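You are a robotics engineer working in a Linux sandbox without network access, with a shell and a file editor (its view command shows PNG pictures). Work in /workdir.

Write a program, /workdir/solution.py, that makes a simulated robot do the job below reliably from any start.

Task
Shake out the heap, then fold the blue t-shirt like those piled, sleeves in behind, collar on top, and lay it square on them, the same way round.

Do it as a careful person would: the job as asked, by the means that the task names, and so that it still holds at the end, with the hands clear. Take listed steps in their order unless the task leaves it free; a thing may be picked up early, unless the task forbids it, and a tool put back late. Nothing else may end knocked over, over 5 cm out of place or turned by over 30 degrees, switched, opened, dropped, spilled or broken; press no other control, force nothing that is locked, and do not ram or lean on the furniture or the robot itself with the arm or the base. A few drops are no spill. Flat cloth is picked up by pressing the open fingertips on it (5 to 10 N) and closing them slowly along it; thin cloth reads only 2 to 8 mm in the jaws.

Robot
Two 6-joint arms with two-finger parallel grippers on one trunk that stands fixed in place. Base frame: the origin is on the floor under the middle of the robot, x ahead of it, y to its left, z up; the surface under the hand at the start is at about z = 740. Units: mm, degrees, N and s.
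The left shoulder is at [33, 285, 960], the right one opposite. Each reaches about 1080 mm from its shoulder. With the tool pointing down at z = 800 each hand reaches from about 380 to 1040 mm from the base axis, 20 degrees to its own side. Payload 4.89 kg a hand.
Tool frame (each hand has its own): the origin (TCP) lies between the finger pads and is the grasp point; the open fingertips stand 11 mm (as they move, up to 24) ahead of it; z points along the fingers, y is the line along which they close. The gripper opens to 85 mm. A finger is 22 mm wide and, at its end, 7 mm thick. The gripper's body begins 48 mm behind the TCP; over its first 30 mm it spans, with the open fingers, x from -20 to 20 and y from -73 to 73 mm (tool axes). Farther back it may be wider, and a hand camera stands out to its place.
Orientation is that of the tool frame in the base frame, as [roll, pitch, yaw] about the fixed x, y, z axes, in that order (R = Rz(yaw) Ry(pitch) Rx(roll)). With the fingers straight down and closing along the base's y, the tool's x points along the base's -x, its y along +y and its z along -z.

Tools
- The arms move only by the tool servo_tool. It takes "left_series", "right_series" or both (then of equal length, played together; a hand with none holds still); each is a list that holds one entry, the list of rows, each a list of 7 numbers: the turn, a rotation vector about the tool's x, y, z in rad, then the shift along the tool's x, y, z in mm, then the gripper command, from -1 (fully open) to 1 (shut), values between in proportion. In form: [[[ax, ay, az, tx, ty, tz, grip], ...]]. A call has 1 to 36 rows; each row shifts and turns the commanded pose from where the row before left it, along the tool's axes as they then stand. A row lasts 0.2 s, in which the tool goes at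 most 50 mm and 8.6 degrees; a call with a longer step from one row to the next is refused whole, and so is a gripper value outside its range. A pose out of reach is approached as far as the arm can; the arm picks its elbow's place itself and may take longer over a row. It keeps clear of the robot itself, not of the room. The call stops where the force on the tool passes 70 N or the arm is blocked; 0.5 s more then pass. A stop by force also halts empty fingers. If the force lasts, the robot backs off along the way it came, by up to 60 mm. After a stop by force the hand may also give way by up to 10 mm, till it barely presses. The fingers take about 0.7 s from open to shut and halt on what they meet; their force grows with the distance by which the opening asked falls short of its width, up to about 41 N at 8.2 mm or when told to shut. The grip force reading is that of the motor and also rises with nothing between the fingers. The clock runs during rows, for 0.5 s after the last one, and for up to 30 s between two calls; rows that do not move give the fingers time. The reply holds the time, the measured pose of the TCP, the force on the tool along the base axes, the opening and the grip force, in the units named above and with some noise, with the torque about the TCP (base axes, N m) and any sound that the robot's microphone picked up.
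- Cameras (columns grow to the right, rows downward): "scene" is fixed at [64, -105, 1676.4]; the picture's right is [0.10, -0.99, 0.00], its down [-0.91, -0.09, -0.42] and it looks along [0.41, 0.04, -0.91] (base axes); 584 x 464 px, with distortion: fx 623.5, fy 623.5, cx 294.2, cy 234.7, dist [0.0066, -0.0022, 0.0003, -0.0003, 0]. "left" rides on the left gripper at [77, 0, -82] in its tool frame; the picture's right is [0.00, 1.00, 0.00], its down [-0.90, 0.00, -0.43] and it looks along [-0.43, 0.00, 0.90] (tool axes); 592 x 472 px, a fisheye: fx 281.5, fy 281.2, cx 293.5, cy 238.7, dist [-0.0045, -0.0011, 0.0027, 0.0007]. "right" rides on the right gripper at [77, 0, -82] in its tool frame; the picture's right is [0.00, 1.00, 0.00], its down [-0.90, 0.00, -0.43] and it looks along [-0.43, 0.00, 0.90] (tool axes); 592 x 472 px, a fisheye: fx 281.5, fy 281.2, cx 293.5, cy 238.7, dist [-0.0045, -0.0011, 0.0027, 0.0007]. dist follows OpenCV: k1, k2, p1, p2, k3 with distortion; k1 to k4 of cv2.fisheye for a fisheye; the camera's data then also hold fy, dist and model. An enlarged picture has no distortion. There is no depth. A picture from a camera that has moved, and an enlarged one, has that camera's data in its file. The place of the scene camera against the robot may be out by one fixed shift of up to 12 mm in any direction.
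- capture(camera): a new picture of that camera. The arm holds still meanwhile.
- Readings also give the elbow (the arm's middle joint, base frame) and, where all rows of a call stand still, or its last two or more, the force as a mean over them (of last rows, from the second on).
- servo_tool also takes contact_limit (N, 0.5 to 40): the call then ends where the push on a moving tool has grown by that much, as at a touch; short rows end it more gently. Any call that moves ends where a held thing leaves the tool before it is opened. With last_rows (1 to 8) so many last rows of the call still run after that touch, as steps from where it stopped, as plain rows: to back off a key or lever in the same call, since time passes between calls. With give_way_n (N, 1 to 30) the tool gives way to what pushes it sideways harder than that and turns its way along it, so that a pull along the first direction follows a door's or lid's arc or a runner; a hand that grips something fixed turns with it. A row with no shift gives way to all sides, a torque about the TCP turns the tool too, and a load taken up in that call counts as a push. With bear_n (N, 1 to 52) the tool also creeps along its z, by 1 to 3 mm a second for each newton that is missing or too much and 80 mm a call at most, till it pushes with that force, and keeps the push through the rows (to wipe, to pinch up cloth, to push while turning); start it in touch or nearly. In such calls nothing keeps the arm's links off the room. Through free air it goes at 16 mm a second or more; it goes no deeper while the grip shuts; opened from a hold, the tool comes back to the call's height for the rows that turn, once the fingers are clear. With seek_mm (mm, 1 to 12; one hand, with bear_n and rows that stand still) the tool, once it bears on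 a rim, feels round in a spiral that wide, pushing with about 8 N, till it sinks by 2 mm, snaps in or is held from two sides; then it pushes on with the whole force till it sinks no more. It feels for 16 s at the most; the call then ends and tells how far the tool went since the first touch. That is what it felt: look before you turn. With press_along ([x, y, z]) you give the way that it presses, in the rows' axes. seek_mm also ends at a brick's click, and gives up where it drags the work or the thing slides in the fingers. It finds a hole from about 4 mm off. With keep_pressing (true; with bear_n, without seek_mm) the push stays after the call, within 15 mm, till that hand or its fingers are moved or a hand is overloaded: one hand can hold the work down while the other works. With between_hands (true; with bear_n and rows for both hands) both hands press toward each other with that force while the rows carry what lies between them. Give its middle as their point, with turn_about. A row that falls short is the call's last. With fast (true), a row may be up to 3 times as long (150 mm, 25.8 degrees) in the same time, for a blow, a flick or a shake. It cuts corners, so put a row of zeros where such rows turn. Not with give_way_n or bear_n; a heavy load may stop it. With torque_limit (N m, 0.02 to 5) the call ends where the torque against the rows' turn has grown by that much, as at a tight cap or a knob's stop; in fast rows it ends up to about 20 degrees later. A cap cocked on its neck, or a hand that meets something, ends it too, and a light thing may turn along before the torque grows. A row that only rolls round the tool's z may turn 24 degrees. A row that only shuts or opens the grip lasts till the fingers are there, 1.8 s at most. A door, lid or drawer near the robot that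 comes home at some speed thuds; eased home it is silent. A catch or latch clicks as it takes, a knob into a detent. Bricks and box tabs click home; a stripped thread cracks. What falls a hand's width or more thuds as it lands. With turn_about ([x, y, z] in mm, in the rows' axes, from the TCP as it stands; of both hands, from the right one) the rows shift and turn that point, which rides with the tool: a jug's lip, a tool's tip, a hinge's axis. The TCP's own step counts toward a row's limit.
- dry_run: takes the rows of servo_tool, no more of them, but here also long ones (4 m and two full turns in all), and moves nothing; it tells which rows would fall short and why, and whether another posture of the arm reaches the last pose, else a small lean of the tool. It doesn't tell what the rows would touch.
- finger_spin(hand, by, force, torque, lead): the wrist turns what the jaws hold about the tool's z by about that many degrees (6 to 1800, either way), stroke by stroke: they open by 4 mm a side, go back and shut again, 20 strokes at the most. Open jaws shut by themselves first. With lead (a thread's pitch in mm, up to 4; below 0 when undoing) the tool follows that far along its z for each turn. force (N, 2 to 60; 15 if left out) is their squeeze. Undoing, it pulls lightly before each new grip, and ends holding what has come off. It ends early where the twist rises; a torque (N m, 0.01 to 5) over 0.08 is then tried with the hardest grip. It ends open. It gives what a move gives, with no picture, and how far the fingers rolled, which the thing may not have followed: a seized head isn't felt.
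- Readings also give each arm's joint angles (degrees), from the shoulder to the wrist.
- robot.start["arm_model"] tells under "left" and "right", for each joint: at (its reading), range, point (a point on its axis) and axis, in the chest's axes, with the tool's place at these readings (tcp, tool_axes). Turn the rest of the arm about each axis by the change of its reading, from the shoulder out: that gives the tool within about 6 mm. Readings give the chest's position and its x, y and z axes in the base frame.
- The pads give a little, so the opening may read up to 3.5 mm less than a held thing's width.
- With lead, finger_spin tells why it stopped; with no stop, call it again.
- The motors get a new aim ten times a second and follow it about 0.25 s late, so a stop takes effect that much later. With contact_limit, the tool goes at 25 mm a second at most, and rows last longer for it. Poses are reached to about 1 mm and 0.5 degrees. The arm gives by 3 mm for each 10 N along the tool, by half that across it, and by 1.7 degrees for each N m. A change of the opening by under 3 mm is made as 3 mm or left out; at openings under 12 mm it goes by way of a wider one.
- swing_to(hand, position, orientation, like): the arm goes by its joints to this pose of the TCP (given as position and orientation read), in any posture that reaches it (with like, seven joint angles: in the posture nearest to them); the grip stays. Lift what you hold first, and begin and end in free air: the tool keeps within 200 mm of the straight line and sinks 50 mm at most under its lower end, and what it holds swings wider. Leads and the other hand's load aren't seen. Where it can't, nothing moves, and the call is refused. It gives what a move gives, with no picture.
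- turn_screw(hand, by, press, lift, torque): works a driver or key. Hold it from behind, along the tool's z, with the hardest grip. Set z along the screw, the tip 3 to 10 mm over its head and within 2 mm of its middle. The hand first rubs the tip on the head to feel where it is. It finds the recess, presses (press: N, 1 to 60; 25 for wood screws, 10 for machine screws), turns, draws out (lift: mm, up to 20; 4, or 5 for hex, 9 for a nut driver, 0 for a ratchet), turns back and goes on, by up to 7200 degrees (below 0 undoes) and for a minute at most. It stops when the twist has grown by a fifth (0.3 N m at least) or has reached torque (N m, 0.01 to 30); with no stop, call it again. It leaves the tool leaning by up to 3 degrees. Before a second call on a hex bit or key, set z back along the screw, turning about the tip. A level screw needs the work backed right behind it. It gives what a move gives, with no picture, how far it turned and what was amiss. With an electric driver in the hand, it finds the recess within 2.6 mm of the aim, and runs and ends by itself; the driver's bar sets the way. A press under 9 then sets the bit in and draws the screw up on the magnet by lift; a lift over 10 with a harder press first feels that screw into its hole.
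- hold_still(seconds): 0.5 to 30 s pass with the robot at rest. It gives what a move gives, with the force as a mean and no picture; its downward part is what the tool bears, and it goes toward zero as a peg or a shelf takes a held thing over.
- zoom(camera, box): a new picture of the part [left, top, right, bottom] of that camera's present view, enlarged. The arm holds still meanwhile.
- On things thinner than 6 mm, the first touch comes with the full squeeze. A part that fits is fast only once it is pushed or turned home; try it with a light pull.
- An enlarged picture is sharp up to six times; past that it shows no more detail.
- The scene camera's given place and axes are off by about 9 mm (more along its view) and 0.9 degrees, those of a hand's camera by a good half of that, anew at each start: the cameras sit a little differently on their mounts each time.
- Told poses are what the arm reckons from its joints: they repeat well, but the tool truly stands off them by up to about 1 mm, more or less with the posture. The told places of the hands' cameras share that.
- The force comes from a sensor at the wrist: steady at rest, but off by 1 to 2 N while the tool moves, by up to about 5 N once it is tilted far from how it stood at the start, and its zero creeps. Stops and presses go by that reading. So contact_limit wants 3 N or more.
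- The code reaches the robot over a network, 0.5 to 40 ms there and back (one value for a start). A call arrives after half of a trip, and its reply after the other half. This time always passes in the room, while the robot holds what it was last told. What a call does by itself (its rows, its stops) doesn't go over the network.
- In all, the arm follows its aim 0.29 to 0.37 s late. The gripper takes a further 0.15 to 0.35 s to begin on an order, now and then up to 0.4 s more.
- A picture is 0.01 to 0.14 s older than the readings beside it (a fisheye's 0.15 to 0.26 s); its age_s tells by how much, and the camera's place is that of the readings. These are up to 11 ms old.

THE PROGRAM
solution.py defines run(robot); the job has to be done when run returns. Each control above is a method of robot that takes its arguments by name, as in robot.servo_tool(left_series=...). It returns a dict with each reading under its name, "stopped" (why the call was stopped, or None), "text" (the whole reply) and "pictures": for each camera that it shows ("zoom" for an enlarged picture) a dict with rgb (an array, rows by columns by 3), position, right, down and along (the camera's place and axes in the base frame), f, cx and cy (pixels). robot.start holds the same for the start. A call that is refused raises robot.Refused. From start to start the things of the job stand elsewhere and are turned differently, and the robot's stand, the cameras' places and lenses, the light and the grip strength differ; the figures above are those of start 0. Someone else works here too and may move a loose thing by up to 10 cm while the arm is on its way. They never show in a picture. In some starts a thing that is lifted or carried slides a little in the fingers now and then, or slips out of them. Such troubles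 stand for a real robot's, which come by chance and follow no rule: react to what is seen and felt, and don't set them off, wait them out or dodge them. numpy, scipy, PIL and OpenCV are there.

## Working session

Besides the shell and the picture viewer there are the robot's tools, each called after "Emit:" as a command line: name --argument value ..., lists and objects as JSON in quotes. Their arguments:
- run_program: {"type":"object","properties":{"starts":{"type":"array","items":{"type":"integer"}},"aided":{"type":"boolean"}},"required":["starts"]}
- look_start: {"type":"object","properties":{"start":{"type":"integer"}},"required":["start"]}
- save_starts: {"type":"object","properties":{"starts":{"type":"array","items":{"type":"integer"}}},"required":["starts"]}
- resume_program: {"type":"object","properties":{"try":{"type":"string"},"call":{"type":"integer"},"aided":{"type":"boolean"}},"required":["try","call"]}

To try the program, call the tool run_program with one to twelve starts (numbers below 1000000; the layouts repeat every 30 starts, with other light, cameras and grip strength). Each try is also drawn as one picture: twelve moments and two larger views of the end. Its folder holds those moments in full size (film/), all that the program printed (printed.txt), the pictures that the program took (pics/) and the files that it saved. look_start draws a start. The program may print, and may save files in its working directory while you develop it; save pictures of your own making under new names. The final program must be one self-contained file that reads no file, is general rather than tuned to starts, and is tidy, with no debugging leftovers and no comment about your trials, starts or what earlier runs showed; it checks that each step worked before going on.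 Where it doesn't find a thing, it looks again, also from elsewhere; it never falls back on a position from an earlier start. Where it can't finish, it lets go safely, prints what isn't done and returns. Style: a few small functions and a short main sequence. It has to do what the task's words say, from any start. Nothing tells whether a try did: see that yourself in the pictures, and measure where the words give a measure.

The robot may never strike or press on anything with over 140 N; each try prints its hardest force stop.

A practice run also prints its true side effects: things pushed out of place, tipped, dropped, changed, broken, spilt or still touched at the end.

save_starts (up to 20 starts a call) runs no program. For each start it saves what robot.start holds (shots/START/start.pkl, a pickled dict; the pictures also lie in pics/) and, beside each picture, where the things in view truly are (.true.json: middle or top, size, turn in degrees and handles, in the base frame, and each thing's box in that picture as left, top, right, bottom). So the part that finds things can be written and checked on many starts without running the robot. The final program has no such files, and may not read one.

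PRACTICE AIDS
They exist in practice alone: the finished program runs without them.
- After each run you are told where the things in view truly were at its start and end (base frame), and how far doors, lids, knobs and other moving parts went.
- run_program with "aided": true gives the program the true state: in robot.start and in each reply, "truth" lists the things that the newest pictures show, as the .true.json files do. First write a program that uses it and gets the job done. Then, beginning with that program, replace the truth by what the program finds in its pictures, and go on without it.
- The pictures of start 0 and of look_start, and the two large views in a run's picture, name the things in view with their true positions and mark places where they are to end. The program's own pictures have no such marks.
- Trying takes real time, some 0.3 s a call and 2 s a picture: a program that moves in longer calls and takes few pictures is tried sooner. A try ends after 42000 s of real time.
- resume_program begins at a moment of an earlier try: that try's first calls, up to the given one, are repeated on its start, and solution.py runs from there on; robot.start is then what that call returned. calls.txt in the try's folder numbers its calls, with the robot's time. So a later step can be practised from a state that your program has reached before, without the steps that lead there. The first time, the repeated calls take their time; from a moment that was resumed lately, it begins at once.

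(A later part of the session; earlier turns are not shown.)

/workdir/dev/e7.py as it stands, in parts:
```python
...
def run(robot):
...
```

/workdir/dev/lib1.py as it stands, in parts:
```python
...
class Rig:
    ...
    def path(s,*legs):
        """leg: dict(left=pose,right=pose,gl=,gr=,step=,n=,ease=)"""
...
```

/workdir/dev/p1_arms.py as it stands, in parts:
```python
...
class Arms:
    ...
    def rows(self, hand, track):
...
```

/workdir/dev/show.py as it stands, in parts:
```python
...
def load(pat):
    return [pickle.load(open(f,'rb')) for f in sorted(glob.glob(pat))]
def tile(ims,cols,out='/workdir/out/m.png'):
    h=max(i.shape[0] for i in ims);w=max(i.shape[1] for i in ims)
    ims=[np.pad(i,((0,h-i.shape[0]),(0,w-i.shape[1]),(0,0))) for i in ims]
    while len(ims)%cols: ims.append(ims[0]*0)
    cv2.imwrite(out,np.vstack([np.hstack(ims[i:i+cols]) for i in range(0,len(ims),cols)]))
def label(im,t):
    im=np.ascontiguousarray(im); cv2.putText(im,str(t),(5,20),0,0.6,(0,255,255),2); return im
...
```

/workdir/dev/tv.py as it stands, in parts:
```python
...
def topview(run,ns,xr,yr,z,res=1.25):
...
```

Emit:
run_program --starts '[30,31,33,34,39,42,44,45,49,52,54,56]' --aided true

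```text
start 30: the program ran to its end; ended at 78 s after 45 calls; force stops 3, the hardest at 139 N; side effects: none; picture: runs/016_start30/film.png
truly, at the start (base frame, mm): blue works t-shirt middle [366.0, 9.0, 786.0], its own corners (two of the hem, then the upper outer ends) [[461.0, -40.0, 742.0], [431.0, -19.0, 741.0], [466.0, 42.0, 770.0], [464.0, 28.0, 744.0]], the middle of its top edge [309.0, 35.0, 819.0], 13% lying open; folded blue t-shirt middle [497.0, -412.0, 777.0], turned -73.0 degrees; folded blue t-shirt middle [508.0, -404.0, 757.0], turned -75.0 degrees; shirt board middle [492.0, -410.0, 744.0], turned -74.0 degrees
truly, at the end (base frame, mm): blue works t-shirt middle [694.0, 195.0, 747.0], its own corners (two of the hem, then the upper outer ends) [[638.0, 277.0, 741.0], [866.0, 529.0, 759.0], [391.0, 343.0, 743.0], [850.0, -173.0, 754.0]], the middle of its top edge [517.0, -13.0, 742.0], 65% lying open
['heap', 'tip', 'trouble', 'trouble', 'trouble']

start 31: the program ran to its end; ended at 260 s after 118 calls; force stops 0; side effects: none; picture: runs/016_start31/film.png
truly, at the start (base frame, mm): blue works t-shirt middle [716.0, 63.0, 786.0], its own corners (two of the hem, then the upper outer ends) [[823.0, 53.0, 742.0], [787.0, 60.0, 741.0], [797.0, 131.0, 770.0], [800.0, 117.0, 744.0]], the middle of its top edge [654.0, 66.0, 819.0], 12% lying open; folded blue t-shirt middle [793.0, -360.0, 777.0], turned -73.0 degrees
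truly, at the end (base frame, mm): blue works t-shirt middle [863.0, 196.0, 746.0], its own corners (two of the hem, then the upper outer ends) [[650.0, 444.0, 742.0], [1008.0, 595.0, 757.0], [678.0, 168.0, 743.0], [737.0, -78.0, 741.0]], the middle of its top edge [955.0, -95.0, 754.0], 59% lying open
['heap', 'tip', 'ends', 'tip', 'ends', 'tip', 'ends', 'tip', 'ends', 'tip', 'ends']

start 33: the program ran to its end; ended at 216 s after 108 calls; force stops 2, the hardest at 70 N; side effects: none; picture: runs/016_start33/film.png
truly, at the start (base frame, mm): blue works t-shirt middle [466.0, 52.0, 786.0], its own corners (two of the hem, then the upper outer ends) [[569.0, 27.0, 742.0], [535.0, 39.0, 741.0], [555.0, 107.0, 770.0], [556.0, 93.0, 744.0]], the middle of its top edge [404.0, 64.0, 819.0], 13% lying open; folded blue t-shirt middle [622.0, -337.0, 777.0], turned -103.0 degrees; folded blue t-shirt middle [637.0, -332.0, 757.0], turned -106.0 degrees; shirt board middle [618.0, -332.0, 744.0], turned -105.0 degrees
truly, at the end (base frame, mm): blue works t-shirt middle [710.0, 220.0, 747.0], its own corners (two of the hem, then the upper outer ends) [[546.0, 298.0, 758.0], [882.0, 543.0, 744.0], [428.0, 396.0, 743.0], [881.0, -86.0, 749.0]], the middle of its top edge [549.0, 35.0, 742.0], 58% lying open
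['heap', 'tip', 'ends', 'tip', 'ends', 'trouble', 'tip', 'ends', 'tip', 'ends', 'trouble']

start 34: the program ran to its end; ended at 255 s after 113 calls; force stops 0; side effects: none; picture: runs/016_start34/film.png
truly, at the start (base frame, mm): blue works t-shirt middle [722.0, 132.0, 786.0], its own corners (two of the hem, then the upper outer ends) [[810.0, 72.0, 742.0], [783.0, 95.0, 741.0], [825.0, 152.0, 770.0], [822.0, 139.0, 744.0]], the middle of its top edge [669.0, 165.0, 819.0], 12% lying open; folded blue t-shirt middle [753.0, -200.0, 777.0], turned -81.0 degrees; folded blue t-shirt middle [766.0, -184.0, 757.0], turned -83.0 degrees; shirt board middle [748.0, -197.0, 744.0], turned -82.0 degrees
truly, at the end (base frame, mm): blue works t-shirt middle [812.0, 314.0, 747.0], its own corners (two of the hem, then the upper outer ends) [[606.0, 523.0, 742.0], [927.0, 720.0, 749.0], [581.0, 337.0, 742.0], [776.0, 6.0, 751.0]], the middle of its top edge [819.0, 45.0, 747.0], 56% lying open
['heap', 'tip', 'ends', 'tip', 'ends', 'tip', 'ends', 'tip', 'ends', 'tip', 'ends']

start 39: the program ran to its end; ended at 161 s after 74 calls; force stops 0; side effects: none; picture: runs/016_start39/film.png
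truly, at the start (base frame, mm): blue works t-shirt middle [538.0, 156.0, 786.0], its own corners (two of the hem, then the upper outer ends) [[614.0, 81.0, 742.0], [591.0, 109.0, 741.0], [643.0, 157.0, 770.0], [637.0, 144.0, 744.0]], the middle of its top edge [492.0, 198.0, 819.0], 12% lying open; folded blue t-shirt middle [652.0, -205.0, 777.0], turned -88.0 degrees; folded blue t-shirt middle [669.0, -199.0, 757.0], turned -91.0 degrees; shirt board middle [648.0, -201.0, 744.0], turned -89.0 degrees
truly, at the end (base frame, mm): blue works t-shirt middle [647.0, -209.0, 797.0], its own corners (two of the hem, then the upper outer ends) [[732.0, -55.0, 750.0], [772.0, -345.0, 787.0], [781.0, -252.0, 789.0], [758.0, -127.0, 790.0]], the middle of its top edge [823.0, -202.0, 789.0], 34% lying open; folded blue t-shirt middle [652.0, -205.0, 777.0], turned -88.0 degrees; folded blue t-shirt middle [669.0, -199.0, 757.0], turned -91.0 degrees; shirt board middle [648.0, -201.0, 744.0], turned -89.0 degrees
['heap', 'tip', 'ends', 'flank', 'flank', 'sides', 'pile']

start 42: the program ran to its end; ended at 149 s after 70 calls; force stops 0; side effects: none; picture: runs/016_start42/film.png
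truly, at the start (base frame, mm): blue works t-shirt middle [628.0, 112.0, 786.0], its own corners (two of the hem, then the upper outer ends) [[734.0, 109.0, 742.0], [698.0, 114.0, 741.0], [703.0, 185.0, 770.0], [707.0, 171.0, 744.0]], the middle of its top edge [565.0, 110.0, 819.0], 13% lying open; folded blue t-shirt middle [719.0, -312.0, 777.0], turned -96.0 degrees; folded blue t-shirt middle [735.0, -315.0, 757.0], turned -98.0 degrees; shirt board middle [715.0, -307.0, 744.0], turned -97.0 degrees
truly, at the end (base frame, mm): blue works t-shirt middle [707.0, -313.0, 797.0], its own corners (two of the hem, then the upper outer ends) [[857.0, -207.0, 795.0], [793.0, -473.0, 752.0], [841.0, -399.0, 789.0], [779.0, -294.0, 792.0]], the middle of its top edge [889.0, -310.0, 789.0], 34% lying open; folded blue t-shirt middle [719.0, -312.0, 777.0], turned -96.0 degrees; folded blue t-shirt middle [735.0, -315.0, 757.0], turned -98.0 degrees; shirt board middle [715.0, -307.0, 744.0], turned -97.0 degrees
['heap', 'tip', 'ends', 'flank', 'flank', 'sides', 'pile']

start 44: the program ran to its end; ended at 264 s after 117 calls; force stops 0; side effects: none; picture: runs/016_start44/film.png
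truly, at the start (base frame, mm): blue works t-shirt middle [676.0, 209.0, 786.0], its own corners (two of the hem, then the upper outer ends) [[778.0, 177.0, 742.0], [745.0, 192.0, 741.0], [769.0, 258.0, 770.0], [769.0, 244.0, 744.0]], the middle of its top edge [616.0, 225.0, 819.0], 13% lying open; folded blue t-shirt middle [817.0, -107.0, 777.0], turned -91.0 degrees; folded blue t-shirt middle [833.0, -105.0, 757.0], turned -94.0 degrees; shirt board middle [812.0, -102.0, 744.0], turned -93.0 degrees
truly, at the end (base frame, mm): blue works t-shirt middle [752.0, 405.0, 749.0], its own corners (two of the hem, then the upper outer ends) [[916.0, 785.0, 758.0], [583.0, 512.0, 749.0], [855.0, 95.0, 741.0], [452.0, 488.0, 741.0]], the middle of its top edge [657.0, 181.0, 742.0], 57% lying open
['heap', 'tip', 'ends', 'tip', 'ends', 'tip', 'ends', 'tip', 'ends', 'tip', 'ends']

start 45: the program ran to its end; ended at 78 s after 44 calls; force stops 3, the hardest at 118 N; side effects: none; picture: runs/016_start45/film.png
truly, at the start (base frame, mm): blue works t-shirt middle [395.0, -168.0, 786.0], its own corners (two of the hem, then the upper outer ends) [[486.0, -223.0, 742.0], [457.0, -201.0, 741.0], [496.0, -141.0, 770.0], [493.0, -155.0, 744.0]], the middle of its top edge [340.0, -138.0, 819.0], 12% lying open; folded blue t-shirt middle [532.0, -537.0, 777.0], turned -85.0 degrees; folded blue t-shirt middle [547.0, -527.0, 757.0], turned -88.0 degrees; shirt board middle [527.0, -533.0, 744.0], turned -87.0 degrees
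truly, at the end (base frame, mm): blue works t-shirt middle [747.0, 13.0, 748.0], its own corners (two of the hem, then the upper outer ends) [[645.0, 170.0, 742.0], [889.0, 369.0, 754.0], [472.0, 115.0, 742.0], [809.0, -335.0, 745.0]], the middle of its top edge [649.0, -222.0, 742.0], 53% lying open; sandal leaflet middle [630.0, 684.0, 983.0], turned 0.0 degrees
['heap', 'tip', 'trouble', 'trouble', 'trouble']

start 49: the program ran to its end; ended at 154 s after 70 calls; force stops 0; side effects: none; picture: runs/016_start49/film.png
truly, at the start (base frame, mm): blue works t-shirt middle [534.0, -61.0, 786.0], its own corners (two of the hem, then the upper outer ends) [[632.0, -102.0, 742.0], [601.0, -85.0, 741.0], [630.0, -20.0, 770.0], [629.0, -34.0, 744.0]], the middle of its top edge [475.0, -40.0, 819.0], 12% lying open; folded blue t-shirt middle [655.0, -354.0, 777.0], turned -99.0 degrees; folded blue t-shirt middle [671.0, -354.0, 757.0], turned -102.0 degrees; shirt board middle [652.0, -350.0, 744.0], turned -100.0 degrees
truly, at the end (base frame, mm): blue works t-shirt middle [639.0, -361.0, 797.0], its own corners (two of the hem, then the upper outer ends) [[793.0, -261.0, 794.0], [741.0, -516.0, 786.0], [738.0, -414.0, 793.0], [737.0, -332.0, 792.0]], the middle of its top edge [819.0, -396.0, 789.0], 34% lying open; folded blue t-shirt middle [655.0, -354.0, 777.0], turned -99.0 degrees; folded blue t-shirt middle [671.0, -354.0, 757.0], turned -102.0 degrees; shirt board middle [652.0, -350.0, 744.0], turned -100.0 degrees
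['heap', 'tip', 'ends', 'flank', 'flank', 'sides', 'pile']

start 52: the program ran to its end; ended at 258 s after 121 calls; force stops 2, the hardest at 70 N; side effects: none; picture: runs/016_start52/film.png
truly, at the start (base frame, mm): blue works t-shirt middle [480.0, -94.0, 786.0], its own corners (two of the hem, then the upper outer ends) [[570.0, -152.0, 742.0], [542.0, -129.0, 741.0], [583.0, -71.0, 770.0], [580.0, -85.0, 744.0]], the middle of its top edge [427.0, -62.0, 819.0], 13% lying open; folded blue t-shirt middle [602.0, -405.0, 777.0], turned -71.0 degrees; folded blue t-shirt middle [612.0, -399.0, 757.0], turned -74.0 degrees; shirt board middle [596.0, -403.0, 744.0], turned -72.0 degrees
truly, at the end (base frame, mm): blue works t-shirt middle [698.0, 124.0, 744.0], its own corners (two of the hem, then the upper outer ends) [[906.0, 509.0, 755.0], [450.0, 460.0, 744.0], [395.0, -85.0, 745.0], [736.0, -8.0, 741.0]], the middle of its top edge [762.0, -181.0, 742.0], 85% lying open
['heap', 'tip', 'trouble', 'tip', 'trouble', 'tip', 'ends', 'tip', 'ends', 'flank', 'flank']

start 54: the program ran to its end; ended at 105 s after 58 calls; force stops 2, the hardest at 70 N; side effects: none; picture: runs/016_start54/film.png
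truly, at the start (base frame, mm): blue works t-shirt middle [402.0, -159.0, 786.0], its own corners (two of the hem, then the upper outer ends) [[489.0, -221.0, 742.0], [462.0, -197.0, 741.0], [506.0, -140.0, 771.0], [502.0, -154.0, 744.0]], the middle of its top edge [350.0, -125.0, 819.0], 13% lying open; folded blue t-shirt middle [459.0, -433.0, 777.0], turned -79.0 degrees; folded blue t-shirt middle [472.0, -419.0, 757.0], turned -82.0 degrees; shirt board middle [454.0, -430.0, 744.0], turned -80.0 degrees
truly, at the end (base frame, mm): blue works t-shirt middle [649.0, 54.0, 746.0], its own corners (two of the hem, then the upper outer ends) [[783.0, 438.0, 745.0], [435.0, 365.0, 742.0], [410.0, -135.0, 744.0], [637.0, -95.0, 746.0]], the middle of its top edge [750.0, -240.0, 742.0], 77% lying open
['heap', 'tip', 'trouble', 'trouble', 'trouble']

start 56: the program ran to its end; ended at 137 s after 75 calls; force stops 0; side effects: none; picture: runs/016_start56/film.png
truly, at the start (base frame, mm): blue works t-shirt middle [356.0, -78.0, 786.0], its own corners (two of the hem, then the upper outer ends) [[429.0, -156.0, 742.0], [407.0, -127.0, 741.0], [461.0, -80.0, 770.0], [454.0, -93.0, 744.0]], the middle of its top edge [311.0, -35.0, 819.0], 12% lying open; folded blue t-shirt middle [430.0, -522.0, 777.0], turned -93.0 degrees; folded blue t-shirt middle [447.0, -523.0, 757.0], turned -96.0 degrees; shirt board middle [426.0, -518.0, 744.0], turned -94.0 degrees
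truly, at the end (base frame, mm): blue works t-shirt middle [437.0, -526.0, 800.0], its own corners (two of the hem, then the upper outer ends) [[540.0, -349.0, 742.0], [526.0, -678.0, 762.0], [556.0, -610.0, 788.0], [527.0, -476.0, 792.0]], the middle of its top edge [606.0, -515.0, 789.0], 32% lying open
['heap', 'tip', 'ends', 'flank', 'sides', 'trouble', 'trouble', 'trouble']
```

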